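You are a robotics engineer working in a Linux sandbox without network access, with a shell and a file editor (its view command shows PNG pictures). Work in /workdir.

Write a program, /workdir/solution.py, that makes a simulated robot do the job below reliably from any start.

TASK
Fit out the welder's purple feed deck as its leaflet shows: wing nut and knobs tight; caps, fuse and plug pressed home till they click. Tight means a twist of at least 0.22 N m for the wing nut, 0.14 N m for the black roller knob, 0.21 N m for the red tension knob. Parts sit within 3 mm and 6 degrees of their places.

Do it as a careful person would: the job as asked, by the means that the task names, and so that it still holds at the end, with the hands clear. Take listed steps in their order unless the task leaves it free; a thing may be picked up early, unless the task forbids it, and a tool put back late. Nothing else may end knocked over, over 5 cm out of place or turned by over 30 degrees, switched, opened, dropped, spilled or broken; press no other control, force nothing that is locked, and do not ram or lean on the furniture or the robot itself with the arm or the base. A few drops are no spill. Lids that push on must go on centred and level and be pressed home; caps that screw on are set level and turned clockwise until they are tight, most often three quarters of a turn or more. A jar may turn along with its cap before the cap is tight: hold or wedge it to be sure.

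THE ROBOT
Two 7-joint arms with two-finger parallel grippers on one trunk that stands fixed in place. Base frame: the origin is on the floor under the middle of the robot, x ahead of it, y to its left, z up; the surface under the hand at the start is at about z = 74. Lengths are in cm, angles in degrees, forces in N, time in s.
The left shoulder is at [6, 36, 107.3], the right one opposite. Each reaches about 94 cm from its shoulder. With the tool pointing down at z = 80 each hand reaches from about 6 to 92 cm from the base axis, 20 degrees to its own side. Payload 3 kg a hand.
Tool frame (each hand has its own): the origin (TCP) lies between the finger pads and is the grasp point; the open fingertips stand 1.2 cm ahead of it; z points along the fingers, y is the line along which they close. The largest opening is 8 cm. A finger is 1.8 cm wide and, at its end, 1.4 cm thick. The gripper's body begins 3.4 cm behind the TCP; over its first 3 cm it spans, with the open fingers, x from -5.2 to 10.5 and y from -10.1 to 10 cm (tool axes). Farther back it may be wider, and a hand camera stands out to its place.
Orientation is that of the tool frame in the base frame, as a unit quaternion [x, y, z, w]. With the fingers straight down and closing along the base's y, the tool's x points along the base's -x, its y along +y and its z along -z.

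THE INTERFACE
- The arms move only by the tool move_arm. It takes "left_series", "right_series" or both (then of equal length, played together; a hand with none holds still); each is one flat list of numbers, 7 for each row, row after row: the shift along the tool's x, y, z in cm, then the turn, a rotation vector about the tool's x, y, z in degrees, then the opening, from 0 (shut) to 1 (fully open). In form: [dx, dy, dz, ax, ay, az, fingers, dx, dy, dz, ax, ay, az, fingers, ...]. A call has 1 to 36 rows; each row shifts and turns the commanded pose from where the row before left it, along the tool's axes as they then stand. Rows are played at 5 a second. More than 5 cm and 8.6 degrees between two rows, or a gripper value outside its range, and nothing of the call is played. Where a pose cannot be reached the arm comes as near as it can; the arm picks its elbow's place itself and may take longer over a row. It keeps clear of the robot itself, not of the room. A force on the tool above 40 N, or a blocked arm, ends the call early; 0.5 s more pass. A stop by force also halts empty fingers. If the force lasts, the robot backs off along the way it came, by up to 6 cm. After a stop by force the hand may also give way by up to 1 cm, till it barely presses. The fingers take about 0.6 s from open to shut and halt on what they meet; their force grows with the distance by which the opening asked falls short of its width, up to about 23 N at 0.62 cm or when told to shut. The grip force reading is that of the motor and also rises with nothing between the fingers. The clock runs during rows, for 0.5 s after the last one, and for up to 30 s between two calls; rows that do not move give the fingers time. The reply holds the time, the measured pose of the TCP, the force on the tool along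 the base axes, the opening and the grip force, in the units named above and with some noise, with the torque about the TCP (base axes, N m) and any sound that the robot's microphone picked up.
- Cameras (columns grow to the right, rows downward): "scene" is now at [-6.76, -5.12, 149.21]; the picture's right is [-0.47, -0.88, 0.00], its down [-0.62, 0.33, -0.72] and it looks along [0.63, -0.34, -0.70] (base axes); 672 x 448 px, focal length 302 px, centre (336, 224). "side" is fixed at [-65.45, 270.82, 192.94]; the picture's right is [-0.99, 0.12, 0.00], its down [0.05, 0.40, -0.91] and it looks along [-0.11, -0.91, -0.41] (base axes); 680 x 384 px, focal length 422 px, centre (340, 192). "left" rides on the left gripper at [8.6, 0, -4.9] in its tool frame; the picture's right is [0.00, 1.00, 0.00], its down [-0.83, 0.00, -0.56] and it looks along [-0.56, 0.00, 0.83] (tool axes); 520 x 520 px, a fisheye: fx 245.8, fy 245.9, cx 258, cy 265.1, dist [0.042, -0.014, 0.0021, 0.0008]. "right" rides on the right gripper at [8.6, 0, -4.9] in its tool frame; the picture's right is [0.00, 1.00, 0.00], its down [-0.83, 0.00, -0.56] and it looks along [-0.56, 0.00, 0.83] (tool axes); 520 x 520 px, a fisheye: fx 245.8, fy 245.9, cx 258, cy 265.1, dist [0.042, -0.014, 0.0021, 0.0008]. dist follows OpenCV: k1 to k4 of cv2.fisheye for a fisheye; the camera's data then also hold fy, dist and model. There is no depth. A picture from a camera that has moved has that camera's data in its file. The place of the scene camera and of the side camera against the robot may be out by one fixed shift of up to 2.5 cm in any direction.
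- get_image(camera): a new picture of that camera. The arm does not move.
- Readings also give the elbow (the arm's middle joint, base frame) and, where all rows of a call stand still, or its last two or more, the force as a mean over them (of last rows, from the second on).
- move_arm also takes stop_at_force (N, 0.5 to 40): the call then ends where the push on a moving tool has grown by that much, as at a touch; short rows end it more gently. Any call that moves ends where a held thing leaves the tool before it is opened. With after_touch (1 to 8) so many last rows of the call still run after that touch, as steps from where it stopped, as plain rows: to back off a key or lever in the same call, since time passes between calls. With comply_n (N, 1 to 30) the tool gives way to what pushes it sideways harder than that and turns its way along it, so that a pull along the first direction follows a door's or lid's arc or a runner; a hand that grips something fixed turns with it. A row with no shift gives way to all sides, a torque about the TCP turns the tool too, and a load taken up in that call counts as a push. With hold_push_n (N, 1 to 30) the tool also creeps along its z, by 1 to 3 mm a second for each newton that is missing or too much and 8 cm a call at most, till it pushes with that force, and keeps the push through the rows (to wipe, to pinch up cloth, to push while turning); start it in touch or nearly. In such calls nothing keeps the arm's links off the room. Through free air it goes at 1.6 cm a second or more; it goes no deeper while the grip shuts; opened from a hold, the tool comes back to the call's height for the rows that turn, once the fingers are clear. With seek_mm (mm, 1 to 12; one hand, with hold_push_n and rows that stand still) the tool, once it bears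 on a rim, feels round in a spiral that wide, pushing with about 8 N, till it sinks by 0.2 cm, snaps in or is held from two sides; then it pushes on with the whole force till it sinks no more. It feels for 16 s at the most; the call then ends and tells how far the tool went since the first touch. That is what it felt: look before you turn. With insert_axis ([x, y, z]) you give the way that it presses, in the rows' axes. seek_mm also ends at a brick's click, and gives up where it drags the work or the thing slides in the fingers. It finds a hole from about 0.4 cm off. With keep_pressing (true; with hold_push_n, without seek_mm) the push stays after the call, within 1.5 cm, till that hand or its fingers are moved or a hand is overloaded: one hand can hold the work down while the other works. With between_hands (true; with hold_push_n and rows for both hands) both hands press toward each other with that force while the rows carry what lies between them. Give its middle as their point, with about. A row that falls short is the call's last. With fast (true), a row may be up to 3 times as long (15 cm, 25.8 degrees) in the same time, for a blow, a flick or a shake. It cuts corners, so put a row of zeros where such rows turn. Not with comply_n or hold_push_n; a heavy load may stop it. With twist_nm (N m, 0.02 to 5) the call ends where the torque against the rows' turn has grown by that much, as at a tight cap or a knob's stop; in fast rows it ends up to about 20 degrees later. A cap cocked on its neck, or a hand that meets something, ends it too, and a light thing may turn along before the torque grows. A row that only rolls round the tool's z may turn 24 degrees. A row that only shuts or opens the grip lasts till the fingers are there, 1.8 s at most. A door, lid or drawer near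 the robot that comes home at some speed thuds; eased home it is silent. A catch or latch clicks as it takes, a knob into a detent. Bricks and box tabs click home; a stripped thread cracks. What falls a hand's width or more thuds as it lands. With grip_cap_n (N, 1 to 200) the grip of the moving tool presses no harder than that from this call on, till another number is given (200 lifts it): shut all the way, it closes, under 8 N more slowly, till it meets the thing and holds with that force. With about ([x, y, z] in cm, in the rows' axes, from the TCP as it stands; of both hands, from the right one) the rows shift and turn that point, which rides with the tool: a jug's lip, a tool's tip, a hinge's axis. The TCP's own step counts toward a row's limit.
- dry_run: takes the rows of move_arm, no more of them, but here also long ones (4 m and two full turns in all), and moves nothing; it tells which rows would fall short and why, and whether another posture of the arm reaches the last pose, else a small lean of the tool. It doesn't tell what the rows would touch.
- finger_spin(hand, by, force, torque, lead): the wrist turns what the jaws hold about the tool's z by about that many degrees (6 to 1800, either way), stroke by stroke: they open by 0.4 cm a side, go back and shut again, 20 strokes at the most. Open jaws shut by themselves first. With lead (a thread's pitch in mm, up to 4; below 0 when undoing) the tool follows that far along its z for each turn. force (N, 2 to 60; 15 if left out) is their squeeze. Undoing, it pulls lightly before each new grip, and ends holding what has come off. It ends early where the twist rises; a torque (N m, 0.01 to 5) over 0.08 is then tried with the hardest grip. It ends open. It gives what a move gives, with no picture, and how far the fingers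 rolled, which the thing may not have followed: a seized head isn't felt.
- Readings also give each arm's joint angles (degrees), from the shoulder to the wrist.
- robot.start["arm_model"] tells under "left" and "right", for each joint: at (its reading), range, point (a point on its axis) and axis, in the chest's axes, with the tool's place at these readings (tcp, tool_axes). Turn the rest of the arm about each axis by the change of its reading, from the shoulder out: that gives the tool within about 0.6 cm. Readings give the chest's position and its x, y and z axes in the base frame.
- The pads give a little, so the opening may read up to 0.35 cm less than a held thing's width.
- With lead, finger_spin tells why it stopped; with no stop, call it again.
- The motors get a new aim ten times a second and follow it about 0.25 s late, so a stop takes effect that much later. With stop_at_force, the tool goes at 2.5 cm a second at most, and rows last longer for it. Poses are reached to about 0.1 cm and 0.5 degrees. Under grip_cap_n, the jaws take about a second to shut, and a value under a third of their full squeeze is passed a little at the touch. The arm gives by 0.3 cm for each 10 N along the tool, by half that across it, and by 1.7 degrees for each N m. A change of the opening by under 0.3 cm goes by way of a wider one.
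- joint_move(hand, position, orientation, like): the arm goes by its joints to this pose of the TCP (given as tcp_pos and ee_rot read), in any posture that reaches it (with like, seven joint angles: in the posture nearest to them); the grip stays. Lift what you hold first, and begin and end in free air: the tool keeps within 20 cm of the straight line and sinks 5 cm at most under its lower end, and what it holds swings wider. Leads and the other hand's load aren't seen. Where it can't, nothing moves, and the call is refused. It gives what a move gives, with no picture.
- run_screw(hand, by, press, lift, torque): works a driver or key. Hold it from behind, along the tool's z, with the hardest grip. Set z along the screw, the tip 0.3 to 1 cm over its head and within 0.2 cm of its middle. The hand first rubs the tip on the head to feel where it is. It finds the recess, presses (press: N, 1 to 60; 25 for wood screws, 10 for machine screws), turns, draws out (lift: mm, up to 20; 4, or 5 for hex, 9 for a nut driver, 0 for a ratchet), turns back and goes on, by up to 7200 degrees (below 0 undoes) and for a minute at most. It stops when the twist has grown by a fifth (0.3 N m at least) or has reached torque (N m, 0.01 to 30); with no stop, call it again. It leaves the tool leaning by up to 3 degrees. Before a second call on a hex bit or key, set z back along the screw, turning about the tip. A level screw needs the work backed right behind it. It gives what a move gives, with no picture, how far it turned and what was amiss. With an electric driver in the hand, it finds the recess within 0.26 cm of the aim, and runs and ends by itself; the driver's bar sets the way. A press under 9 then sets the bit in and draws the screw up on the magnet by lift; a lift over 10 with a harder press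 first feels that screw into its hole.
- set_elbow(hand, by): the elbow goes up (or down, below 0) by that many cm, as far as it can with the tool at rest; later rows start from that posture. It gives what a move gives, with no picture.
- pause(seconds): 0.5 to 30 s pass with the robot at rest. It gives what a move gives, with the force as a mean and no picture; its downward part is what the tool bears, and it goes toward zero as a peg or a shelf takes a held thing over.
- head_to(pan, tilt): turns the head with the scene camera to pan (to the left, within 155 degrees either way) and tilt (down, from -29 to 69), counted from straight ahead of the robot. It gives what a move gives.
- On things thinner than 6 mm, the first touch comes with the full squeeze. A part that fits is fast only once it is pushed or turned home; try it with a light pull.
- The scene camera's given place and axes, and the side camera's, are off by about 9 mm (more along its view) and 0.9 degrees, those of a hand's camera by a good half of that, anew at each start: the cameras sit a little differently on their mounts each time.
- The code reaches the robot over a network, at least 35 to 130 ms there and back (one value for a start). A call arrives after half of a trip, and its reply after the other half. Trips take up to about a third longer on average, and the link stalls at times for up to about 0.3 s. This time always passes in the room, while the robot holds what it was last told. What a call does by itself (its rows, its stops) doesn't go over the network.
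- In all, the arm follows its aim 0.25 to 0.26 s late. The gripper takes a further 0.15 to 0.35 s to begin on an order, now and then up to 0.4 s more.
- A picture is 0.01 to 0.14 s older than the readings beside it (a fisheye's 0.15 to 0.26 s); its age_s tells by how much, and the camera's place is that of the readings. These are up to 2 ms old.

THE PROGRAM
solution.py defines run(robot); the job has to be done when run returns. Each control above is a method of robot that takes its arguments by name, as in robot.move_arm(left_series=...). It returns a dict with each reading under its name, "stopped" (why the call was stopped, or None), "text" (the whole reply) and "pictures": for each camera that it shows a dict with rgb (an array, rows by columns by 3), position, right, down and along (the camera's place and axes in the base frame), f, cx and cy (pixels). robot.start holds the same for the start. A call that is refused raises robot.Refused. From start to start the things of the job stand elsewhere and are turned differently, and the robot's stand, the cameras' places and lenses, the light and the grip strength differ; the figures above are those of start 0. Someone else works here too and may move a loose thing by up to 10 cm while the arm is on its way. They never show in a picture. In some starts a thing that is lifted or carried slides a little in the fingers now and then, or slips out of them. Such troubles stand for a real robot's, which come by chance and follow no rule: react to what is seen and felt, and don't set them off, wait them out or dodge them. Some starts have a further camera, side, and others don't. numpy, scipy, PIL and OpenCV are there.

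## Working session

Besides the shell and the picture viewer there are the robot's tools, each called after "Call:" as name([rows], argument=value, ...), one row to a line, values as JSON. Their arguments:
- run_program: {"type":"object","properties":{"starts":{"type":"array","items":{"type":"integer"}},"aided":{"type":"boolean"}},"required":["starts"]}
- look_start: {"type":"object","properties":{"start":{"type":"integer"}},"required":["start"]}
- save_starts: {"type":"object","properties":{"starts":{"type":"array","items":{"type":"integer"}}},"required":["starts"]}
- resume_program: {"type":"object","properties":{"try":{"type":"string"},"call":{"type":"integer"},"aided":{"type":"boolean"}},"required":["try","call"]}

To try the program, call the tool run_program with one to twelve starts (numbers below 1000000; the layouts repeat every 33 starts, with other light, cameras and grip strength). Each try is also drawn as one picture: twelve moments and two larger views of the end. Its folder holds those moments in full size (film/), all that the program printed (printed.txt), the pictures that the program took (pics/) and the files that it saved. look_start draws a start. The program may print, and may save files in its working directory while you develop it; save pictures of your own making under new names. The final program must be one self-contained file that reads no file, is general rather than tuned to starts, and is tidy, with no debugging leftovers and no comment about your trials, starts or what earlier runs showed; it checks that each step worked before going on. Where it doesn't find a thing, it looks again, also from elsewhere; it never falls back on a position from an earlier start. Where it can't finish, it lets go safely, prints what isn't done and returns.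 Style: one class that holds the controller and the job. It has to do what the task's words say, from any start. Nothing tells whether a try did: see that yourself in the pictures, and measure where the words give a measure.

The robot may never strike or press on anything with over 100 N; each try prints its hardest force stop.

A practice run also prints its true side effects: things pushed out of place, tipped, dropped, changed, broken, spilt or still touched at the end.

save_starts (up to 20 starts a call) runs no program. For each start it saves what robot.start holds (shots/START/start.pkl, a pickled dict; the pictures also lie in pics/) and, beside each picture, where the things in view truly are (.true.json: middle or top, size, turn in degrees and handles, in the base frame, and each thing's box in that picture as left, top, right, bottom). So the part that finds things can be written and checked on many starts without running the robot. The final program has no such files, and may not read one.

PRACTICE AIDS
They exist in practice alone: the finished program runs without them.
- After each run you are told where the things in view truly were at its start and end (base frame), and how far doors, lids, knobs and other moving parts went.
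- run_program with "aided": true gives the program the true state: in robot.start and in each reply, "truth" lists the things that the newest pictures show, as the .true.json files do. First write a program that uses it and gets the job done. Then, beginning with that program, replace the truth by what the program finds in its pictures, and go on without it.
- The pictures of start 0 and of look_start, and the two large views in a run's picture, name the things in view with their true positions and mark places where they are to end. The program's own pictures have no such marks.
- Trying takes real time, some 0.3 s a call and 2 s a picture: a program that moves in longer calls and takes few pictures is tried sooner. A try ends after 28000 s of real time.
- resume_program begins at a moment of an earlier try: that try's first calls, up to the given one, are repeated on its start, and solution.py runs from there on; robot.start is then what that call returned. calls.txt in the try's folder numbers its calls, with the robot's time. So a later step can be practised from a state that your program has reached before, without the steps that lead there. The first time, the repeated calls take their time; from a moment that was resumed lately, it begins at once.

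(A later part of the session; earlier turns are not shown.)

```bash
cd /workdir && cat src/10_geometry.py src/20_robot.py src/30_shapes.py
```

```text
import itertools
import re

import cv2
import numpy as np
from scipy import ndimage
from scipy.spatial import ConvexHull
from scipy.spatial.transform import Rotation

# Lengths are in cm, angles in degrees, forces in N. A pose is a 4 x 4 matrix.

UP = np.array([0.0, 0.0, 1.0])


def unit(v):
    v = np.asarray(v, float)
    return v / np.maximum(np.linalg.norm(v, axis=-1, keepdims=True), 1e-12)


def shift(x=0.0, y=0.0, z=0.0):
    pose = np.eye(4)
    pose[:3, 3] = x, y, z
    return pose


def turn(x=0.0, y=0.0, z=0.0):
    """Pose that turns by a rotation vector."""
    pose = np.eye(4)
    pose[:3, :3] = cv2.Rodrigues(np.radians([float(x), float(y), float(z)]))[0]
    return pose


def nudge(six):
    return shift(*six[:3]) @ turn(*six[3:])


def inverse(pose):
    out = np.eye(4)
    out[:3, :3] = pose[:3, :3].T
    out[:3, 3] = -pose[:3, :3].T @ pose[:3, 3]
    return out


def carry(pose, points):
    return np.asarray(points, float) @ pose[:3, :3].T + pose[:3, 3]


def rotation_vector(pose):
    return Rotation.from_matrix(pose[:3, :3]).as_rotvec(degrees=True)


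def blend(a, b, share):
    """Pose on the straight way from a to b."""
    pose = a @ turn(*(share * rotation_vector(inverse(a) @ b)))
    pose[:3, 3] += share * (b[:3, 3] - a[:3, 3])
    return pose


def gap(a, b):
    """Distance and angle between two poses."""
    return np.linalg.norm(a[:3, 3] - b[:3, 3]), np.linalg.norm(rotation_vector(inverse(a) @ b))


def yaw_of(pose):
    return np.degrees(np.arctan2(pose[1, 0], pose[0, 0]))


def tilt_of(pose):
    return np.degrees(np.arccos(np.clip(pose[2, 2], -1, 1)))


def wrap(angle, period=360.0):
    return (angle + period / 2) % period - period / 2


# ---- Fisheye camera. A view holds a picture, its lens and the camera's pose. ----

def lens_factor(lens, theta):
    k, square = lens["dist"], theta * theta
    return 1 + square * (k[0] + square * (k[1] + square * (k[2] + square * k[3])))


def project(lens, camera, points):
    q = carry(inverse(camera), points)
    radius = np.maximum(np.hypot(q[..., 0], q[..., 1]), 1e-9)
    theta = np.arctan2(radius, q[..., 2])
    scale = theta * lens_factor(lens, np.minimum(theta, 1.6)) / radius
    return q[..., :2] * scale[..., None] * lens["focal"] + lens["centre"]


def rays(lens, camera, pixels):
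    flat = (np.asarray(pixels, float) - lens["centre"]) / lens["focal"]
    radius = np.maximum(np.linalg.norm(flat, axis=-1), 1e-9)
    theta = radius
    for _ in range(6):
        theta = radius / lens_factor(lens, theta)
    local = np.concatenate([flat * (np.sin(theta) / radius)[..., None], np.cos(theta)[..., None]], -1)
    return local @ camera[:3, :3].T


def sample(image, pixels):
    """Interpolated values of an image at an array of pixel places."""
    flat = np.asarray(pixels, np.float32).reshape(-1, 2)
    padded = np.zeros((len(flat) // 256 + 1, 256, 2), np.float32)
    padded.reshape(-1, 2)[:len(flat)] = flat
    values = cv2.remap(image, padded, None, cv2.INTER_LINEAR)
    return values.reshape(-1, *image.shape[2:])[:len(flat)].reshape(*np.shape(pixels)[:-1], *image.shape[2:])


# ---- Shapes. A thing is a list of solids: convex outlines drawn up along their own z. ----

def circle(radius, x=0.0, y=0.0):
    angles = np.arange(24) * np.pi / 12
    return np.c_[x + radius * np.cos(angles), y + radius * np.sin(angles)]


def rectangle(length, width, x=0.0, y=0.0):
    return np.array([[1, 1], [-1, 1], [-1, -1], [1, -1]]) * [length / 2, width / 2] + [x, y]


def is_round(outline):
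    return len(outline) == 24


def side_planes(outline):
    along = unit(np.roll(outline, -1, 0) - outline)
    normals = np.c_[along[:, 1], -along[:, 0], np.zeros(len(outline))]
    return normals, (normals[:, :2] * outline).sum(1)


def line_samples(a, b, spacing):
    a, b = np.asarray(a, float), np.asarray(b, float)
    count = max(1, int(np.linalg.norm(b - a) / spacing))
    shares = (np.arange(count)[:, None] + 0.75) / (count + 0.5)
    return np.c_[a + shares * (b - a), np.tile(unit(b - a), (count, 1))]


def loop_samples(outline, z, spacing):
    if is_round(outline):
        centre = outline.mean(0)
        radius = np.linalg.norm(outline[0] - centre)
        angles = np.linspace(0, 2 * np.pi, max(12, int(2 * np.pi * radius / spacing)), endpoint=False)
        cos, sin = np.cos(angles), np.sin(angles)
        return np.c_[centre[0] + radius * cos, centre[1] + radius * sin, 0 * cos + z, -sin, cos, 0 * cos]
    return np.vstack([line_samples([*a, z], [*b, z], spacing) for a, b in zip(outline, np.roll(outline, -1, 0))])


def solid(outline, low, high, holes=(), frame=np.eye(4), drawn="top foot sides", spacing=0.15):
    """A prism with through holes; drawn names the edges that a picture shows."""
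    outline = np.asarray(outline, float)
    edges = [np.zeros((0, 6))]
    if "top" in drawn:
        edges += [loop_samples(loop, high, spacing) for loop in (outline, *holes)]
    if "foot" in drawn:
        edges.append(loop_samples(outline, low, spacing))
    if "sides" in drawn and not is_round(outline):
        edges += [line_samples([*corner, low], [*corner, high], spacing) for corner in outline]
    edges = np.vstack(edges)
    normals, offsets = side_planes(outline)
    corners = np.vstack([np.c_[outline, np.full(len(outline), z)] for z in (low, high)])
    return {"outline": outline, "low": low, "high": high, "frame": frame, "back": inverse(frame), "spacing": spacing,
            "planes": (np.vstack([normals, UP, -UP]), np.r_[offsets, high, -low]),
            "holes": [side_planes(hole) for hole in holes], "corners": carry(frame, corners),
            "middle": carry(frame, corners.mean(0)), "size": np.linalg.norm(corners - corners.mean(0), axis=1).max() + 0.2,
            "flanks": "sides" in drawn and is_round(outline),
            "edges": np.c_[carry(frame, edges[:, :3]), edges[:, 3:] @ frame[:3, :3].T]}


def crossing(planes, eye, directions, margin):
    """Where rays from the eye enter and leave a convex region, in lengths of their directions."""
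    normals, offsets = planes
    rate = directions @ normals.T
    reach = (offsets + margin - normals @ eye) / np.where(np.abs(rate) < 1e-9, 1e-9, rate)
    return np.where(rate <= -1e-9, reach, -np.inf).max(1), np.where(rate > -1e-9, reach, np.inf).min(1)


def hidden(solids, pose, eye, points, margin=-0.015):
    """Which points the thing at this pose hides from the eye."""
    result = np.zeros(len(points), bool)
    back = inverse(pose)
    eye, directions = carry(back, eye), (points - eye) @ pose[:3, :3]
    squares = np.einsum("ij,ij->i", directions, directions)
    for piece in solids:
        toward = piece["middle"] - eye
        outside = toward @ toward - piece["size"] ** 2
        near = np.flatnonzero(directions @ toward > np.sqrt(outside * squares) if outside > 0 else ~result)
        if len(near):
            origin, local = carry(piece["back"], eye), directions[near] @ piece["frame"][:3, :3]
            enter, leave = crossing(piece["planes"], origin, local, margin)
            enter, leave = np.maximum(enter, 0), np.minimum(leave, 1)
            blocked = enter < leave
            for hole in piece["holes"]:
                hole_in, hole_out = crossing(hole, origin, local, -margin)
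                blocked &= ~((hole_in <= enter) & (hole_out >= leave))
            result[near] |= blocked
    return result


def visible_edges(solids, pose, eye):
    """Points and tangents, in the thing's own frame, of the edges that the eye sees."""
    local_eye = carry(inverse(pose), eye)
    edges = [piece["edges"] for piece in solids]
    for piece in solids:
        if piece["flanks"]:
            centre = piece["outline"].mean(0)
            radius = np.linalg.norm(piece["outline"][0] - centre)
            toward = carry(piece["back"], local_eye)[:2] - centre
            if np.linalg.norm(toward) > 1.05 * radius:
                spread = np.arccos(radius / np.linalg.norm(toward))
                for angle in np.arctan2(toward[1], toward[0]) + np.array([spread, -spread]):
                    foot = centre + radius * np.array([np.cos(angle), np.sin(angle)])
                    ends = carry(piece["frame"], [[*foot, piece["low"]], [*foot, piece["high"]]])
                    edges.append(line_samples(*ends, piece["spacing"]))
    edges = np.vstack(edges)
    return edges[~hidden(solids, np.eye(4), local_eye, edges[:, :3])]


def clearance(solids, pose, points):
    """Distance of each point from the thing; negative inside it, a little short near corners."""
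    back = inverse(pose)
    nearest = np.full(len(points), np.inf)
    for piece in solids:
        normals, offsets = piece["planes"]
        out = carry(piece["back"] @ back, points) @ normals.T - offsets
        side, ends = out[:, :-2].max(1), out[:, -2:].max(1)
        nearest = np.minimum(nearest, np.where((side > 0) & (ends > 0), np.hypot(side, ends), np.maximum(side, ends)))
    return nearest


# ---- The robot's body, as points that each keep a distance from other things. ----

HANDS = ("right", "left")
SIDE = {"left": 1.0, "right": -1.0}
OTHER = {"left": "right", "right": "left"}
PARKING = {"left": [(35, 42, 108), (42, 36, 108)], "right": [(35, -37, 112), (40, -30, 112)]}
FINGERS_DOWN = np.diag([-1.0, 1.0, -1.0, 1.0])
FULL_OPENING = 8.0
FINGERTIP = 1.2
CAMERA = np.array([8.6, 0.0, -4.9])
HOVER = 4.0
LIFT = 3.0
WITHDRAWAL = 4.2
REACH = 81.0
STROKE = 180
ARM_MARGIN = 2.5

# Ever wider choices of grasp: the step of yaw round a round part, the leans, the shifts aside, the skews and the rolls.
GRASP_RANGES = ((15, range(-50, 31, 10), (0, 0.5, -0.5), (0,), (0,)),
                (7.5, range(-55, 36, 5), (0, 0.4, -0.4, 0.7, -0.7), range(-40, 41, 10), (0,)),
                (15, range(-45, 31, 15), (0, 0.5, -0.5), range(-40, 41, 20), (-30, -15, 15, 30)))


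def tool_pose(position, yaw=0.0, lean=0.0):
    """Tool looking along the yaw, fingers down; a lean swings the fingertips forward."""
    return shift(*position) @ turn(z=yaw) @ turn(y=-lean) @ FINGERS_DOWN


def facing(point, seen_at, yaw=0.0, lean=0.0):
    """Tool pose in which the point has the tool coordinates seen_at."""
    return tool_pose(point, yaw, lean) @ shift(*-np.asarray(seen_at, float))


def split_turn(pose):
    """A tool's orientation as a tip about a level axis after a yaw."""
    down = -pose[:3, 2]
    axis = np.cross(UP, down)
    tip = unit(axis) * np.degrees(np.arctan2(np.linalg.norm(axis), down[2]))
    return tip, yaw_of(turn(*-tip) @ pose @ FINGERS_DOWN)


def grid(xs, ys, zs, keep):
    return np.array([[x, y, z, keep] for x in xs for y in ys for z in zs], float)


def finger_points():
    """One finger; y counts outward from the face of its pad."""
    rings = []
    for z in np.r_[1.2, 0.8, 0.35, -0.1, -0.5, -1.05, -1.6, -2.2, -2.8]:
        slant = np.clip((-0.5 - z) / 1.7, 0, 1)
        ring = grid(np.linspace(-1, 1, 5) * (0.9 + 0.15 * slant),
                    np.linspace(0.9 * slant, 1.4 + 1.2 * slant, 4), [z], 0.05 + 0.1 * slant)
        rim = np.ones((5, 4), bool)
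        rim[1:-1, 1:-1] = z == 1.2
        rings.append(ring[rim.ravel()])
    return np.vstack(rings)


FINGER = finger_points()
PALM = np.vstack([
    grid([-1.9, -0.65, 0.65, 1.9], np.linspace(-9.4, 9.4, 19), [-3.6], 0.25),
    grid([-1.9, 1.9], np.linspace(-9.7, 9.7, 13), [-4.8, -6.5, -9.0], 0.5),
    grid([-5.3], np.linspace(-2.2, 2.2, 5), [-4.85, -6.0, -7.2], 0.15),
    grid([-3.6], [-2.0, 0.0, 2.0], [-4.2], 0.35),
    grid([9.6], [-1.3, 0.0, 1.3], [-5.0], 0.12),
    grid([7.3], [-1.2, 0.0, 1.2], [-5.5], 0.4),
    grid([10.4], [-1.2, 0.0, 1.2], [-6.5], 0.3),
    grid([5.0, 8.8], [0.0], [-7.7], 1.4),
    grid([0.0], [0.0], [-12.5, -16.0, -20.0, -23.5], 5.4),
    grid([0.0], [-7.5, 7.5], [-12.0], 3.0)])

# Balls round the links: the joint that moves it last, the joint it lies at, its offset with the arm
# stretched upright (forward, toward the other arm, up), and its radius.
ARM_BALLS = (
    (1, 1, (0, 0, 12), 7.5), (2, 2, (0, 0, -10), 7.5), (2, 2, (2, 0, -2), 7.5),
    (2, 3, (0, 6, 0), 8.0), (3, 3, (0, -6, 0), 8.0), (3, 3, (-8, 0, 9), 7.6), (4, 4, (0, 0, -22), 6.8),
    (4, 4, (0, 6, -14), 5.5), (4, 4, (0, 8, -7), 5.2), (4, 4, (0, 8, 0), 6.0), (5, 5, (0, 0, 0), 6.6))

HAND_BALLS = np.vstack([grid([0.0], [-7.0, 0.0, 7.0], [-6.0, -18.0], 7.0), [[9.0, 0.0, -6.0, 4.0], [0.0, 0.0, 0.0, 8.0]]])

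GRIPPER_SOLIDS = [solid(rectangle(4.6, 21.0), -10.0, -3.2, drawn="")]
FINGER_SOLIDS = [solid(rectangle(1.9, 1.55, y=0.68), -0.55, 1.25, drawn=""),
                 solid([[-0.5, 0.4], [-0.5, 1.5], [-2.2, 2.75], [-3.4, 2.75], [-3.4, 0.7], [-2.1, 0.7]],
                       -1.1, 1.1, frame=turn(y=-90), drawn="")]


def placed(pose, points):
    return np.c_[carry(pose, points[:, :3]), points[:, 3]]


def hand_points(opening):
    finger = FINGER + [0, opening / 2, 0, 0]
    return np.vstack([finger, finger * [1, -1, 1, 1], PALM])


def read_chain(model, chest, side):
    """An arm's joints with all readings at zero, in the base frame."""
    chain = {"axes": unit(np.array(model["axis"]) @ chest[:3, :3].T), "points": carry(chest, model["point"]),
             "range": np.array(model["range"], float), "tool": chest @ shift(*model["tcp"])}
    chain["tool"][:3, :3] = Rotation.from_matrix(chest[:3, :3] @ np.array(model["tool_axes"]).T).as_matrix()
    _, chain["points"], chain["axes"], chain["tool"] = forward(chain, -np.array(model["at"]))
    chain["links"] = np.array([ball[0] for ball in ARM_BALLS])
    chain["balls"] = np.array([[*(chain["points"][at] + np.multiply(offset, [1, -side, 1])), 1.0]
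                               for _, at, offset, _ in ARM_BALLS])
    return chain


def forward(chain, joints):
    """The links' displacements, the joints' points and axes, and the tool's pose."""
    steps = np.tile(np.eye(4), (7, 1, 1))
    steps[:, :3, :3] = Rotation.from_rotvec(chain["axes"] * np.radians(joints)[:, None]).as_matrix()
    steps[:, :3, 3] = chain["points"] - np.einsum("nij,nj->ni", steps[:, :3, :3], chain["points"])
    for index in range(1, 7):
        steps[index] = steps[index - 1] @ steps[index]
    points = np.einsum("nij,nj->ni", steps[:, :3, :3], chain["points"]) + steps[:, :3, 3]
    return steps, points, np.einsum("nij,nj->ni", steps[:, :3, :3], chain["axes"]), steps[6] @ chain["tool"]


def wrist_reach(chain, pose):
    """Where the wrist lies from the shoulder when the tool has this pose."""
    return pose[:3, 3] - 20 * pose[:3, 2] - chain["points"][0]


def too_far(chain, pose):
    return np.linalg.norm(wrist_reach(chain, pose)) > REACH


def bearing_of(chain, pose):
    reach = wrist_reach(chain, pose)
    return np.degrees(np.arctan2(reach[1], reach[0]))


def arm_points(chain, joints):
    centres = np.einsum("nij,nj->ni", forward(chain, joints)[0][chain["links"]], chain["balls"])
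    return np.c_[centres[:, :3], [ball[3] for ball in ARM_BALLS]]


def solve_joints(chain, joints, goal, swivel=None, rounds=8):
    """Joint angles for a tool pose, by the least change or with the elbow swung left by swivel; or None."""
    joints = np.array(joints, float)
    for _ in range(rounds):
        _, points, axes, tool = forward(chain, joints)
        error = np.r_[(goal[:3, 3] - tool[:3, 3]) / 50, cv2.Rodrigues(goal[:3, :3] @ tool[:3, :3].T)[0].ravel()]
        jacobian = np.vstack([np.cross(axes, tool[:3, 3] - points).T / 50, axes.T])
        if swivel is not None:
            line, upper = points[4] - points[0], points[3] - points[0]
            share = upper @ line / (line @ line)
            left = unit(np.cross(UP, line))
            elbow_rate = np.cross(axes, points[3] - points) @ left * (np.arange(7) < 3)
            wrist_rate = np.cross(axes, points[4] - points) @ left * (np.arange(7) < 4)
            wanted = np.linalg.norm(upper - share * line) * np.sin(np.radians(swivel))
            error = np.r_[error, (wanted - upper @ left) / 400]
            jacobian = np.vstack([jacobian, (elbow_rate - share * wrist_rate) / 400])
        if np.abs(error).max() < 5e-4:
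            low, high = chain["range"].T
            return joints if ((joints > low + 4) & (joints < high - 4)).all() and joints[3] > 30 else None
        step = np.degrees(jacobian.T @ np.linalg.solve(jacobian @ jacobian.T + 1e-5 * np.eye(len(error)), error))
        joints += step * min(1.0, 25 / np.abs(step).max())
        joints[3] = max(joints[3], 28.0)
    return None


def way_poses(start, goal, laps=0, step=4.0, angle=7.5):
    """Poses from start (left out) to goal; laps adds whole turns to the change of yaw."""
    (tip_a, yaw_a), (tip_b, yaw_b) = split_turn(start), split_turn(goal)
    swing = wrap(yaw_b - yaw_a) + 360 * laps
    count = int(max(gap(start, goal)[0] / step, (abs(swing) + np.linalg.norm(tip_b - tip_a)) / angle)) + 1
    return [shift(*(start[:3, 3] + share * (goal[:3, 3] - start[:3, 3]))) @ turn(*(tip_a + share * (tip_b - tip_a)))
            @ turn(z=yaw_a + share * swing) @ FINGERS_DOWN for share in np.arange(1, count + 1) / count]


# ---- The things of the job. Each frame has its origin under the thing's middle, z up. ----

TABLE = 74.0
DECK_TOP = 4.0
TABLE_FRONT = -36.5
SPINDLE, PIVOT, STUD, SHAFT = (0.5, 8.2), (2.8, -2.5), (2.8, -12.5), (-1.2, -7.5)
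INLET, OUTLET, FUSE, PLUG = (0.3, -3.6), (0.3, -11.4), (-6.4, -3.8), (-6.4, -10.4)

DECK = [
    solid(rectangle(16.4, 28.4), 0, DECK_TOP, drawn="top", spacing=0.6),
    solid(rectangle(16.8, 28.8), 0, DECK_TOP - 0.3, drawn=""),
    solid(rectangle(8.2, 13.2, 0.5, -7.4), DECK_TOP, 5.2, spacing=0.35,
          holes=[rectangle(1.36, 2.06, *INLET), rectangle(1.36, 2.06, *OUTLET)]),
    solid(rectangle(3.0, 11.4, -6.4, -7.5), DECK_TOP, 5.4, spacing=0.35,
          holes=[rectangle(1.26, 1.66, *FUSE), circle(0.21, -6.4, -9.45), circle(0.21, -6.4, -11.35)]),
    solid(circle(1.5, *SPINDLE), DECK_TOP, 5.8, spacing=0.3),
    solid(circle(0.73, *SPINDLE), 5.8, 12.15, drawn="sides", spacing=0.3),
    solid(circle(0.4, *SPINDLE), 12.15, 13.15, drawn="top sides"),
    solid(circle(0.5, *PIVOT), 5.2, 7.0, drawn="top sides"),
    solid(circle(0.4, *STUD), 5.2, 6.9, drawn="top sides"),
    solid(circle(0.9, *SHAFT), 5.2, 5.95, drawn="top sides"),
    solid(rectangle(1.0, 1.0, *SHAFT), 5.95, 7.05, drawn="top sides"),
    solid(circle(0.28, *SHAFT), 7.05, 7.8, drawn="top sides"),
    *(solid(circle(0.27, x, y), DECK_TOP - 0.1, DECK_TOP + 0.02, drawn="top")
      for x in (-7.4, 7.4) for y in (-13.4, 0.0, 13.4))]

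CRADLE = [
    solid(rectangle(12.4, 15.5), 0, 0.6, drawn="top", spacing=0.4),
    solid(rectangle(1.8, 13.5, -3.4, 0.0), 0.6, 1.3, spacing=0.4),
    *(solid(rectangle(6.0, 0.8, 2.9, y), 0.6, 1.4, drawn="") for y in (-3.7, 2.9)),
    *(solid(circle(0.3, x, y), 0.55, 0.65, drawn="top") for x in (-5.4, 5.4) for y in (-6.95, 6.95))]


def ring(radius, height, bore, low=0.0, **options):
    return solid(circle(radius), low, height, [circle(bore)], **options)


def mouth(radius):
    """The rim of a bore in a part's underside."""
    return solid(circle(radius), 0.0, 0.01, drawn="foot")


def grip(width, z, yaw=0.0, x=0.0, y=0.0, roll=0.0, length=0.0):
    """A place to pinch a part. The fingers close along the y of its frame; length is that of flat faces."""
    return {"width": width, "length": length, "frame": shift(x, y, z) @ turn(z=yaw) @ turn(x=roll)}


def shape(solids, hue, period):
    """A thing to look for. Its first solid has the hue; it looks the same after a turn by period (0: round)."""
    corners = np.vstack([piece["corners"] for piece in solids])
    return {"solids": solids, "hue": np.array(hue, np.float32), "period": period, "corners": corners,
            "height": corners[:, 2].max(), "middle": (corners.min(0) + corners.max(0)) / 2,
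            "radius": np.hypot(*corners[:, :2].T).max()}


def part(solids, hue, period, grips, place, seat, entry, fixing="loose", yaw=0.0, torque=0.0, pitch=0.125, clear=0.0,
         two_sided=False):
    """Going onto the deck at place, a part's foot meets the post or socket at the height entry and ends at the height
    seat. One that is screwed on needs the torque, and the fingers pass round it with the opening clear."""
    return dict(shape(solids, hue, period), grips=grips, seat=shift(*place, seat) @ turn(z=yaw), travel=entry - seat,
                fixing=fixing, torque=torque, pitch=pitch, clear=clear, two_sided=two_sided)


def resting_poses(spec):
    """The poses in which a part can lie on a level surface, its middle over the origin; the upright one first."""
    weights = [cv2.contourArea(np.float32(piece["outline"])) * (piece["high"] - piece["low"]) for piece in spec["solids"]]
    centre = np.average([piece["middle"] for piece in spec["solids"]], 0, weights)
    faces, poses = ConvexHull(spec["corners"]).equations, {}
    for *normal, offset in sorted(faces, key=lambda face: (round(face[2], 2), -face[0])):
        depth = -np.dot(normal, centre) - offset
        steady = normal[2] < -0.99 or depth < -3.1 * (faces @ [*centre, 1]).max()
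        if steady and (faces @ [*(centre + depth * np.array(normal)), 1]).max() < 1e-3:
            slope, bearing = np.degrees([np.arccos(-normal[2]), np.arctan2(normal[1], normal[0])])
            bearing *= 1 < slope < 179 and spec["period"] > 0
            pose = turn(y=slope) @ turn(z=-bearing)
            key = (round((min(slope, 180 - slope) if spec["two_sided"] else slope) / 10),
                   round(abs(wrap(bearing, spec["period"] or 1)) / 45))
            poses.setdefault(key, shift(*-carry(pose, spec["middle"])[:2], -carry(pose, spec["corners"])[:, 2].min()) @ pose)
    return list(poses.values())


def off_upright(spec, pose):
    """By how many degrees a part is from standing as it has to."""
    return min(tilt_of(pose), 180 - tilt_of(pose)) if spec["two_sided"] else tilt_of(pose)


WING = [[0.75, 0.2], [1.46, 0.48], [2.28, 1.58], [2.1, 2.36], [1.41, 2.34], [0.75, 1.16]]
GUIDE = [solid(rectangle(2.0, 1.3), 0, 3.3), solid(circle(0.3), -1.68, 1.68, frame=shift(z=2.68) @ turn(y=90))]
GUIDE_GRIPS = [grip(1.3, 2.7, length=2.4), grip(2.0, 1.3, 90), grip(3.36, 2.68, 90)]
PIN = (1.6, -7.5)

GREY = (0.01, -0.01)

# In the order of the leaflet.
PARTS = {
    "brake washer": part([ring(1.98, 0.4, 0.8)], (0.63, 0.08), 0, [grip(4.0, 0.4)], SPINDLE, 5.8, 12.15, two_sided=True),
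    "spool": part([solid(circle(4.1), 1.8, 2.6, drawn=""), solid(circle(4.2), 0.28, 4.12, drawn="sides"),
                   ring(4.95, 0.28, 0.85, spacing=0.3), ring(4.95, 4.4, 0.85, low=4.12, spacing=0.3),
                   *(ring(radius, 4.41, 0.85, low=-0.01, drawn="top foot", spacing=0.3) for radius in (4.0, 2.0))],
                  (0.45, 0.42), 0, [grip(4.4, 2.2, x=3.2, roll=90)], SPINDLE, 6.2, 12.15),
    "spool washer": part([ring(1.78, 0.38, 0.8)], GREY, 0, [grip(3.6, 0.4)], SPINDLE, 10.6, 12.15, two_sided=True),
    "collar": part([ring(1.2, 1.36, 0.8)], GREY, 0, [grip(2.4, 0.85)], SPINDLE, 11.0, 12.15, two_sided=True),
    "wing nut": part([ring(0.83, 1.14, 0.44, low=0.27, drawn="top sides"), solid(circle(1.08), 0, 0.27, drawn="top"),
                      *(solid(WING, -0.24, 0.24, frame=turn(z=angle) @ turn(x=90)) for angle in (0, 180))],
                     GREY, 180, [grip(1.66, 1.27), grip(4.5, 1.7, 90)], SPINDLE, 12.4, 13.15, "screw", torque=0.22, clear=5.6),
    "drive roller": part([solid(circle(1.5), 0, 1.18, [rectangle(1.07, 1.07)])], GREY, 90,
                         [grip(3.0, 0.85, yaw) for yaw in range(0, 90, 15)], SHAFT, 6.0, 7.05, two_sided=True),
    "black knob": part([ring(1.27, 1.8, 0.32, low=0.55), solid(circle(0.7), 0, 0.55), mouth(0.32)], GREY, 0,
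                       [grip(2.6, 1.15)], SHAFT, 7.2, 7.8, "screw", torque=0.14, pitch=0.1),
    "inlet guide": part(GUIDE, (0.03, 0.03), 180, GUIDE_GRIPS, INLET, 4.0, 5.2, yaw=90),
    "outlet guide": part(GUIDE, (0.29, 0.63), 180, GUIDE_GRIPS, OUTLET, 4.0, 5.2, yaw=90),
    "pressure arm": part([solid(rectangle(12.2, 2.0), 0, 1.0, [circle(0.54, -5.0), circle(0.44, 5.0)], spacing=0.25),
                          solid(rectangle(2.38, 1.12, 0, -1.54), 0, 1.0),
                          solid(circle(0.4, 0, -1.2), 1.0, 2.65, drawn="top sides")], GREY, 360,
                         [grip(0.8, 1.85, 90, y=-1.2), grip(3.1, 0.8, y=-0.55, length=2.0),
                          *(grip(2.0, 0.8, x=x, length=2.0) for x in (-3.0, 3.0)),
                          *(grip(0.8, 1.85, yaw, y=-1.2) for yaw in range(-75, 76, 15))], (2.8, -7.5), 5.2, 7.0, yaw=-90),
    "idler bearing": part([ring(1.2, 0.79, 0.43), ring(0.99, 0.8, 0.64, low=0.78, drawn="top")], GREY, 0,
                          [grip(2.4, 0.8)], PIN, 6.2, 7.9, two_sided=True),
    "green cap": part([solid(circle(0.85), 0, 1.28), mouth(0.53)], (-0.5, 0.47), 0,
                      [grip(1.7, 0.95)], PIVOT, 6.25, 7.0, "click"),
    "yellow cap": part([solid(circle(0.7), 0, 1.28), mouth(0.43)], (0.18, 0.93), 0,
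                       [grip(1.4, 0.95)], PIN, 7.05, 7.9, "click"),
    "red knob": part([ring(1.37, 2.6, 0.43, low=0.5), solid(circle(0.8), 0, 0.5), mouth(0.43)], (0.97, 0.11), 0,
                     [grip(2.8, 2.0)], STUD, 6.2, 6.9, "screw", torque=0.21),
    "fuse": part([solid(rectangle(1.6, 1.2), 0, 2.7), solid(rectangle(1.2, 0.8), 2.7, 2.71, drawn="top")], (0.52, 0.62), 180,
                 [grip(1.2, 2.2, length=1.6), grip(1.6, 2.2, 90, length=1.2)], FUSE, 4.0, 5.4, "click", yaw=90),
    "plug": part([solid(rectangle(3.16, 1.33), 1.3, 3.54),
                  *(solid(circle(0.17, x), 0, 1.3, drawn="foot sides") for x in (-0.95, 0.95))], (-0.67, 0.0), 180,
                 [grip(1.4, 2.6, length=3.2), grip(3.2, 2.6, 90)], PLUG, 4.25, 5.55, "click", yaw=90)}

LEAFLET = [solid(rectangle(32.2, 42.2, 16.1), -0.4, 0, frame=shift(z=0.5) @ turn(y=-57), drawn="top", spacing=1.0),
           solid([[0, 0], [20, 0], [17.5, 27]], -21.1, 21.1, frame=turn(x=90), drawn="")]
HOLDER = shape([solid(rectangle(2.8, 4.8), 0, 1.5, [circle(0.26, 0, y) for y in (-0.95, 0.95)])], (0.19, 0.29), 180)
```

```bash
cd /workdir && cat src/40_vision.py src/45_finding.py src/49_class.py
```

```text
# ---- Seeing. ----

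def make_view(picture, tool, opening, mount, offset=np.zeros(3)):
    nominal = shift(*picture["position"] + offset)
    nominal[:3, :3] = Rotation.from_matrix(np.array([picture[axis] for axis in ("right", "down", "along")]).T).as_matrix()
    lens = {"dist": picture["dist"], "focal": np.array([picture["f"], picture["fy"]]),
            "centre": np.array([picture["cx"], picture["cy"]])}
    rgb = np.ascontiguousarray(picture["rgb"])
    jaws = [tool @ turn(z=angle) @ shift(y=opening / 2) for angle in (0, 180)]
    return {"rgb": rgb, "soft": cv2.GaussianBlur(rgb.astype(np.float32), (0, 0), 0.6), "lens": lens,
            "nominal": nominal, "camera": nominal @ nudge(mount), "tool": tool,
            "covers": [(GRIPPER_SOLIDS, tool), *((FINGER_SOLIDS, jaw) for jaw in jaws)]}


def in_sight(view, points, covers=()):
    """Which points lie in the picture and behind neither the hand nor one of the covers (solids, pose)."""
    pixels = project(view["lens"], view["camera"], points)
    seen = ((pixels > 3) & (pixels < len(view["rgb"]) - 4)).all(1) & (np.hypot(*(pixels - view["lens"]["centre"]).T) < 267)
    for solids, pose in (*view["covers"], *covers):
        if seen.any():
            seen[seen] = ~hidden(solids, pose, view["camera"][:3, 3], points[seen], margin=0.0)
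    return seen


def drawn_edges(view, solids, pose, covers):
    """The points, in the thing's frame, of its edges that are in sight; their pixels and directions in the picture."""
    edges = visible_edges(solids, pose, view["camera"][:3, 3])
    edges = edges[in_sight(view, carry(pose, edges[:, :3]), covers)]
    pixels, ahead = (project(view["lens"], view["camera"], carry(pose, edges[:, :3] + step * edges[:, 3:])) for step in (0, 0.01))
    return edges[:, :3], pixels, unit(ahead - pixels)


def find_edges(view, pixels, along, reach):
    """For each pixel of a model's edge: the edge's normal, how far off the picture has it, and a weight."""
    normals = np.c_[along[:, 1], -along[:, 0]]
    step = 0.25 if reach < 5 else 0.5
    half = int(0.5 / step)
    offsets = np.arange(-reach - 1, reach + 1.01, step)
    line = pixels[:, None] + offsets[:, None] * normals[:, None]
    profile = sum(sample(view["soft"], line + k * along[:, None]) for k in (-1, 0, 1)) / 3
    slope = np.linalg.norm(profile[:, 2 * half:] - profile[:, :-2 * half], axis=2)
    offsets, inner = offsets[half:-half], slope[:, 1:-1]
    merit = np.sqrt(inner) * np.exp(-0.5 * (offsets[1:-1] / (0.6 * reach)) ** 2) \
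        * ((inner >= slope[:, :-2]) & (inner > slope[:, 2:]))
    best = merit.argmax(1) + 1
    before, peak, after = (slope[np.arange(len(best)), best + k] for k in (-1, 0, 1))
    found = offsets[best] + step * np.clip(0.5 * (before - after) / np.minimum(before - 2 * peak + after, -1e-6), -1, 1)
    return normals, found, np.minimum(peak / 20, 1) * ((merit.max(1) > 0) & (peak > 4))


def fit_edges(solids, pose, views, spread, reaches, covers=(), mount=None, axes=None):
    """Moves a thing till its edges lie on those of the pictures.

    spread tells how uncertain the pose is, along and about its own axes or those of the pose axes. With mount,
    the camera's seat on the hand is fitted too, in place. Returns the pose and the share of the edges that match.
    """
    axes = pose if axes is None else axes
    start, within, moved = pose, inverse(axes) @ pose, np.zeros(6)
    stiffness = 1 / np.square(np.r_[spread, [] if mount is None else [0.8] * 3 + [0.9] * 3] + 1e-6)
    steps = 1e-3 * np.eye(6)
    share = 0.0
    for reach in reaches:
        rates, misses, weights = [], [], []
        for view in views:
            points, pixels, along = drawn_edges(view, solids, pose, covers)
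            if len(points) < 3:
                continue
            normals, miss, weight = find_edges(view, pixels, along, reach)
            trials = [(view["camera"], carry(axes @ nudge(moved + step) @ within, points)) for step in steps]
            if mount is not None:
                trials += [(view["nominal"] @ nudge(mount + step), carry(pose, points)) for step in steps]
            rates.append(np.transpose([((project(view["lens"], *trial) - pixels) * normals).sum(1) / 1e-3
                                       for trial in trials]))
            misses.append(miss)
            weights.append(weight)
        if not rates:
            return start, 0.0
        rate, miss, weight = np.vstack(rates), np.concatenate(misses), np.concatenate(weights)
        so_far = moved if mount is None else np.r_[moved, mount]
        change = np.zeros(len(so_far))
        for _ in range(6):
            trust = weight / (1 + ((miss - rate @ change) / (0.25 * reach)) ** 2) / max(1.0, reach / 1.5) ** 2
            change = np.linalg.solve(rate.T @ (rate * trust[:, None]) + np.diag(stiffness),
                                     rate.T @ (trust * miss) - stiffness * so_far)
        moved += change[:6]
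        pose = axes @ nudge(moved) @ within
        if mount is not None:
            mount += change[6:]
            for view in views:
                view["camera"] = view["nominal"] @ nudge(mount)
        share = np.mean((np.abs(miss - rate @ change) < 0.8) & (weight > 0))
    return pose, share


def ground_grid(pose, length, width, cell):
    """Points of a patch in the pose's x-y plane; rows run along x, columns along y."""
    xs, ys = (np.arange(-size / 2, size / 2 + 1e-6, cell) for size in (length, width))
    return carry(pose, np.stack([*np.meshgrid(xs, ys, indexing="ij"), np.zeros((len(xs), len(ys)))], -1))


def unwarp(view, points, covers=()):
    """The colours at an array of points, and which of them are in sight."""
    seen = in_sight(view, points.reshape(-1, 3), covers).reshape(points.shape[:-1])
    return sample(view["soft"], project(view["lens"], view["camera"], points)), seen


def spot_deck(view):
    """The pose of the deck, by its pale top, dark plates and purple sides; None if the picture does not show it."""
    cell, best = 0.5, (None, -1.0)
    patch = ground_grid(np.eye(4), 21, 33, cell)
    flat = patch.reshape(-1, 3)
    top, dark = (clearance(solids, shift(z=-height), flat).reshape(patch.shape[:2]) < 0
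                 for solids, height in ((DECK[:1], 2.0), (DECK[2:4], 4.6)))
    front = (patch[..., 0] < -8.3) & (np.abs(patch[..., 1]) < 14)
    pattern = np.dstack([np.where(dark, -1.0, np.where(top, 1.0, -0.3)), front * 2.0]).astype(np.float32)
    for yaw in range(-30, 31, 5):
        plane = shift(65, -20, TABLE + DECK_TOP + 0.4) @ turn(z=yaw)
        points = ground_grid(plane, 80, 110, cell)
        colours, seen = unwarp(view, points)
        logs = np.log(colours + 4)
        light = logs.mean(2)
        purple = np.minimum(logs[..., 0], logs[..., 2]) - logs[..., 1]
        image = np.dstack([light - np.median(light[seen]), 4 * np.clip(purple, 0, 0.4)]) * seen[..., None]
        scores = cv2.matchTemplate(image.astype(np.float32), pattern, cv2.TM_CCOEFF_NORMED)
        row, column = np.unravel_index(np.nan_to_num(scores).argmax(), scores.shape)
        if scores[row, column] > best[1]:
            middle = points[row + pattern.shape[0] // 2, column + pattern.shape[1] // 2]
            best = shift(*middle[:2], TABLE) @ turn(z=yaw), scores[row, column]
    deck, share = fit_edges(DECK, best[0], [view], [2, 2, 0.5, 0.5, 0.5, 5], (10, 6, 4, 3, 2, 2))
    return shift(*deck[:2, 3], TABLE) @ turn(z=yaw_of(deck)) if best[1] > 0.4 and share > 0.5 else None


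def log_colours(colours):
    """Brightness and two measures of hue that do not change with it."""
    logs = np.log(np.asarray(colours, np.float32) + 4)
    return np.stack([logs.mean(-1), logs[..., 0] - logs[..., 1], logs[..., 1] - logs[..., 2]], -1)


def balance(views, deck):
    """The hue of the deck's pale top and of the table round it, as this camera shows them."""
    hues = []
    for patch in (ground_grid(deck @ shift(0, 6, DECK_TOP), 14, 12, 1.0), ground_grid(deck @ shift(-17, -8), 14, 44, 1.0)):
        found = [unwarp(view, patch, [(DECK[4:6], deck)]) for view in views]
        hues.append(np.median(log_colours(np.vstack([colours[seen] for colours, seen in found])), 0)[1:])
    return hues


def brownness(view, points, covers=()):
    """How much the picture looks like the table at these points (1; grey is 0), NaN out of sight."""
    colours, seen = unwarp(view, points, covers)
    white, brown = view["balance"]
    share = (log_colours(colours)[..., 1:] - white) @ (brown - white) / np.sum((brown - white) ** 2)
    return np.where(seen, np.clip(share, 0, 1), np.nan)


def known_mean(values, axis, least=1):
    """Mean of the values that are not NaN; NaN where fewer than least are."""
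    count = np.sum(~np.isnan(values), axis)
    return np.where(count >= least, np.nansum(values, axis) / np.maximum(count, 1), np.nan)


def table_edge(views, start, breadth):
    """How far along the x of the start pose the table ends; None if it is not seen to."""
    cell, length = 0.2, 60.0
    points = ground_grid(start @ shift(length / 2), length, breadth, cell)[:, ::5]
    brown = known_mean(np.array([brownness(view, points) for view in views]), 0)
    profile = known_mean(brown, 1, least=4)
    reach = int(2.0 / cell)
    drop = known_mean(np.array([profile[reach - k:len(profile) - reach - k] - profile[reach + k:len(profile) - reach + k]
                                for k in range(1, reach + 1)]), 0, least=reach)
    if not (drop > 0.3).any():
        return None
    return (np.nanargmax(drop) + reach) * cell


def spot_leaflets(views, deck):
    """Poses of the leaflets behind the deck, by the outline that their pale sheets have against the table."""
    across = np.linspace(-20, 20, 21)
    board = LEAFLET[0]["frame"]
    inner = [[0.8, y, 0] for y in across] + [[x, y, 0] for x in (1.5, 3, 4.5, 6, 7.5) for y in (-20.2, 20.2)]
    outer = [[-1.2, y, 0] for y in across] + [[x, y, 0] for x in (0, 1, 2, 3, 4) for y in (-22.6, 22.6)]
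    points = np.vstack([carry(board, inner), outer])
    cell = 1.0
    places = ground_grid(deck @ shift(24, 30), 24, 120, cell)
    maps = {}
    best = np.full(places.shape[:2], -1.0), np.zeros(places.shape[:2])
    for height in set(np.round(points[:, 2])):
        field = ground_grid(deck @ shift(24, 30, height), 44, 170, 0.5)
        maps[height] = known_mean(np.array([brownness(view, field, [(DECK[1:3], deck)]) for view in views]), 0).astype(np.float32)
    local = carry(inverse(deck), places)
    for yaw in range(-14, 15, 2):
        offsets = carry(turn(z=yaw), points)
        brown = np.array([sample(maps[round(z)], np.stack([local[..., 1] + y + 55, local[..., 0] + x - 2], -1) * 2)
                          for x, y, z in offsets])
        contrast = np.nan_to_num(brown[len(inner):] - brown[:len(inner)], nan=0.25)
        score = (contrast[:len(across)].mean(0) + contrast[len(across):].mean(0)) / 2
        best = np.maximum(score, best[0]), np.where(score > best[0], yaw, best[1])
    found = []
    for _ in range(2):
        row, column = np.unravel_index(best[0].argmax(), best[0].shape)
        found.append((deck @ shift(*local[row, column]) @ turn(z=best[1][row, column]), best[0][row, column]))
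        best[0][:, max(0, column - 40):column + 40] = -1
    return found


# ---- Finding things: by the spots where the pictures differ from the plain surface that should be there. ----

CELL = 0.25
SURE, LIKELY = 0.7, 0.5


def make_chart(views, centre, length, width, floors, covers):
    """Lays the pictures out on the table and on the floors (solid, pose) that stand on it."""
    points = ground_grid(centre, length, width, CELL)
    surfaces = np.zeros(points.shape[:2], int)
    for number, (piece, pose) in enumerate(floors, 1):
        normals, offsets = piece["planes"]
        on = (carry(inverse(pose), points) @ normals[:-2].T < offsets[:-2]).all(-1)
        points[on, 2], surfaces[on] = pose[2, 3] + piece["high"], number
    layers = []
    for view in views:
        colours, seen = unwarp(view, points + 0.04 * UP, covers)
        toward = view["camera"][:3, 3] - points
        seen &= toward[..., 2] > 0.4 * np.linalg.norm(toward, axis=-1)
        logs = log_colours(colours)
        layers.append({"view": view, "odd": oddness(logs, seen, surfaces), "hue": logs[..., 1:] - view["balance"][0]})
    return {"points": points, "corner": centre @ shift(-length / 2, -width / 2), "layers": layers}


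def oddness(logs, seen, surfaces):
    """How unlike its surroundings on the same surface each spot is, from 0 to 1; NaN out of sight."""
    rest = np.zeros_like(logs)
    for surface in np.unique(surfaces[seen]):
        on = seen & (surfaces == surface)
        rest[on] = logs[on] - np.median(logs[on], 0)
    rest[..., 0] -= (cv2.medianBlur(np.clip(128 + 100 * rest[..., 0], 0, 255).astype(np.uint8), 41) - np.float32(128)) / 100
    light = np.maximum(rest[..., 0] / 0.5, -rest[..., 0] / 1.3)
    odd = np.sqrt(light ** 2 + (rest[..., 1] ** 2 + rest[..., 2] ** 2) / (0.17 + 3.5 * np.exp(-logs[..., 0])) ** 2)
    return np.where(seen, np.clip(1.6 * odd - 0.6, 0, 1), np.nan).astype(np.float32)


def likeness(hues, hue):
    return np.exp(-0.5 * np.sum((hues - hue) ** 2, -1) / (0.08 + 0.18 * np.linalg.norm(hue)) ** 2)


def chart_slice(chart, height, hue=None):
    """For each picture, how odd (and of that hue) it is at that height over each spot of the chart."""
    slices = []
    for layer in chart["layers"]:
        x, y, z = carry(inverse(chart["corner"]), layer["view"]["camera"][:3, 3])
        scale = z / max(z - height, 1.0)
        image = layer["odd"] if hue is None else layer["odd"] * likeness(layer["hue"], hue).astype(np.float32)
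        slices.append(cv2.warpAffine(image, np.array([[scale, 0, y / CELL * (1 - scale)], [0, scale, x / CELL * (1 - scale)]]),
                                     image.shape[::-1], flags=cv2.WARP_INVERSE_MAP, borderValue=np.nan))
    return np.array(slices)


def footprint(solids, pose):
    """A filter that tells how much more of something there is under the thing than round it."""
    half = int(max(np.abs(carry(pose, piece["corners"])[:, :2]).max() for piece in solids) / CELL) + 5
    inside = np.zeros((2 * half + 1, 2 * half + 1), np.uint8)
    for piece in solids:
        corners = np.round(16 * (carry(pose, piece["corners"])[:, 1::-1] / CELL + half)).astype(np.int32)
        cv2.fillConvexPoly(inside, cv2.convexHull(corners), 1, shift=4)
    away = ndimage.distance_transform_edt(inside == 0)
    around = (away > 1.5) & (away < 4.5)
    return (inside / inside.sum() - 0.6 * around / around.sum()).astype(np.float32)


def likely_places(chart, spec, rest):
    """The spots where the part may lie in that resting pose: how likely each is, and the poses that it may have there."""
    seen = np.nan_to_num(known_mean(chart_slice(chart, carry(rest, spec["middle"])[2], spec["hue"]), 0))
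    period = spec["period"] if tilt_of(rest) % 179 < 1 else 360
    poses = [turn(z=yaw) @ rest for yaw in np.arange(0, period or 1, 10 if spec["radius"] > 4 else 15)]
    maps = np.array([cv2.filter2D(np.float32(seen), -1, footprint(spec["solids"], pose)) for pose in poses])
    best, places = maps.max(0), []
    for row, column in np.argwhere((best == ndimage.maximum_filter(best, 9)) & (best > 0.1)):
        place, scores = shift(*chart["points"][row, column]) @ turn(z=yaw_of(chart["corner"])), maps[:, row, column]
        places.append((scores.max(), [place @ pose for pose, score in zip(poses, scores) if score > 0.7 * scores.max()]))
    return places


def grain(view):
    """The strength and direction of the picture's edges, as products of its slopes."""
    if "grain" not in view:
        dx, dy = (cv2.Sobel(np.sqrt(view["soft"]), -1, *order, scale=0.125) for order in ((1, 0), (0, 1)))
        view["grain"] = cv2.GaussianBlur(np.dstack([(dx * dx).sum(2), (dx * dy).sum(2), (dy * dy).sum(2)]), (0, 0), 0.5)
    return view["grain"]


def edge_scores(solids, pose, offsets, views, covers):
    """For each offset of the thing, how well its edges run along those of the pictures; 1 at best."""
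    total, count = np.zeros(len(offsets)), 10
    for view in views:
        _, pixels, along = drawn_edges(view, solids, pose, covers)
        if len(pixels):
            middle = carry(pose, solids[0]["middle"])
            moves = np.subtract(*(project(view["lens"], view["camera"], point) for point in (middle + offsets, middle)))
            xx, xy, yy = np.moveaxis(sample(grain(view), pixels + moves[:, None]), -1, 0)
            lengthwise = xx * along[:, 0] ** 2 + 2 * xy * along[:, 0] * along[:, 1] + yy * along[:, 1] ** 2
            lengthwise, across = np.sqrt(np.abs([lengthwise, xx + yy - lengthwise]))
            total += ((across - lengthwise) / (across + lengthwise + 0.3)).sum(1)
            count += len(pixels)
    return total / count


def inner_points(piece, pose):
    arms = piece["corners"] - piece["middle"]
    return carry(pose, piece["middle"] + arms * np.maximum(1 - 0.23 / arms.max(0), 0))


def hue_share(spec, pose, views, covers):
    """How much of the part's place in the pictures has its hue."""
    found = [np.zeros(1)]
    for view in views:
        colours, seen = unwarp(view, inner_points(spec["solids"][0], pose), covers)
        found.append(likeness(log_colours(colours[seen])[:, 1:] - view["balance"][0], spec["hue"]))
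    return np.concatenate(found).mean()


def nearest_views(views, point, covers, count=5):
    return sorted((view for view in views if in_sight(view, point[None], covers)[0]),
                  key=lambda view: np.linalg.norm(view["camera"][:3, 3] - point))[:count]


def locate(solids, poses, reach, views, covers):
    """The pose, within reach of one of those given, in which a resting thing fits the pictures best;
    and the share of its edges that match."""
    offsets = ground_grid(np.eye(4), 2 * reach, 2 * reach, 0.2).reshape(-1, 3)
    scores = np.array([edge_scores(solids, pose, offsets, views, covers) for pose in poses])
    index, place = np.unravel_index(scores.argmax(), scores.shape)
    pose = shift(*offsets[place]) @ poses[index]
    return fit_edges(solids, pose, views, [0.3, 0.3, 0, 0, 0, 8 * (len(poses) > 1)], (4, 3, 2, 1.5), covers,
                     axes=shift(*carry(pose, solids[0]["middle"])))


def clutter(chart, known):
    """Yields blocks, in the frame of the chart's corner, round whatever stands on it apart from the known things
    (solids, pose). Small things are taken to be as tall as the parts, large ones as the deck."""
    odd = np.nan_to_num(known_mean(np.array([layer["odd"] for layer in chart["layers"]]), 0, least=2))
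    under = np.zeros(odd.shape, np.uint8)
    for solids, pose in known:
        for piece in solids:
            corners = carry(inverse(chart["corner"]) @ pose, piece["corners"])[:, 1::-1]
            cv2.fillConvexPoly(under, cv2.convexHull(np.round(corners / CELL).astype(np.int32)), 1)
    free = ndimage.distance_transform_edt(under == 0) * CELL > 1.0
    labels, _ = ndimage.label(ndimage.binary_opening(ndimage.binary_closing(odd > 0.35, iterations=2) & free, iterations=2))
    for label in range(1, labels.max() + 1):
        cells = np.argwhere(labels == label)
        if len(cells) * CELL ** 2 > 30:
            tiles = cells // int(10 / CELL) @ [100, 1]
            pieces, height = [cells[tiles == tile] for tile in np.unique(tiles)], 6.0
        else:
            pieces, height = [cells[odd[tuple(cells.T)] > 0.75]], 3.6
        for piece in pieces:
            if len(piece) > 12:
                (x, y), (length, width), angle = cv2.minAreaRect(np.float32(piece * CELL))
                yield solid(rectangle(length + CELL, width + CELL), 0, height, frame=shift(x, y) @ turn(z=angle), drawn="")


class Trouble(Exception):
    """A step did not work as planned."""


class Failure(Exception):
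    """The job cannot go on."""


class FeedDeckFitter:
    """Controls the two arms and fits out the feed deck."""

    def __init__(self, robot):
        self.robot = robot
        self.state = robot.start
        chest = shift(*self.state["chest position"])
        chest[:3, :3] = Rotation.from_matrix(np.transpose(self.state["chest axes"])).as_matrix()
        self.chain = {hand: read_chain(self.state["arm_model"][hand], chest, SIDE[hand]) for hand in HANDS}
        self.offset = {hand: np.zeros(3) for hand in HANDS}
        self.aim = {hand: self.pose(hand) for hand in HANDS}
        self.opening = dict.fromkeys(HANDS, FULL_OPENING)
        self.mount = {hand: np.zeros(6) for hand in HANDS}
        self.hub = {"right": np.array([50.0, -25.0, 100.0]), "left": np.array([50.0, 20.0, 100.0])}
        self.held = dict.fromkeys(HANDS)
        self.things = {}
        self.last_seen = {}
        self.mounted = []
        self.spurned = []
        self.heard = []
        self.bumps = 0
        self.balance = dict.fromkeys(HANDS)
        self.parked = set()
        self.resting = {}
        for hand in HANDS:
            self.note_rest(hand)
```

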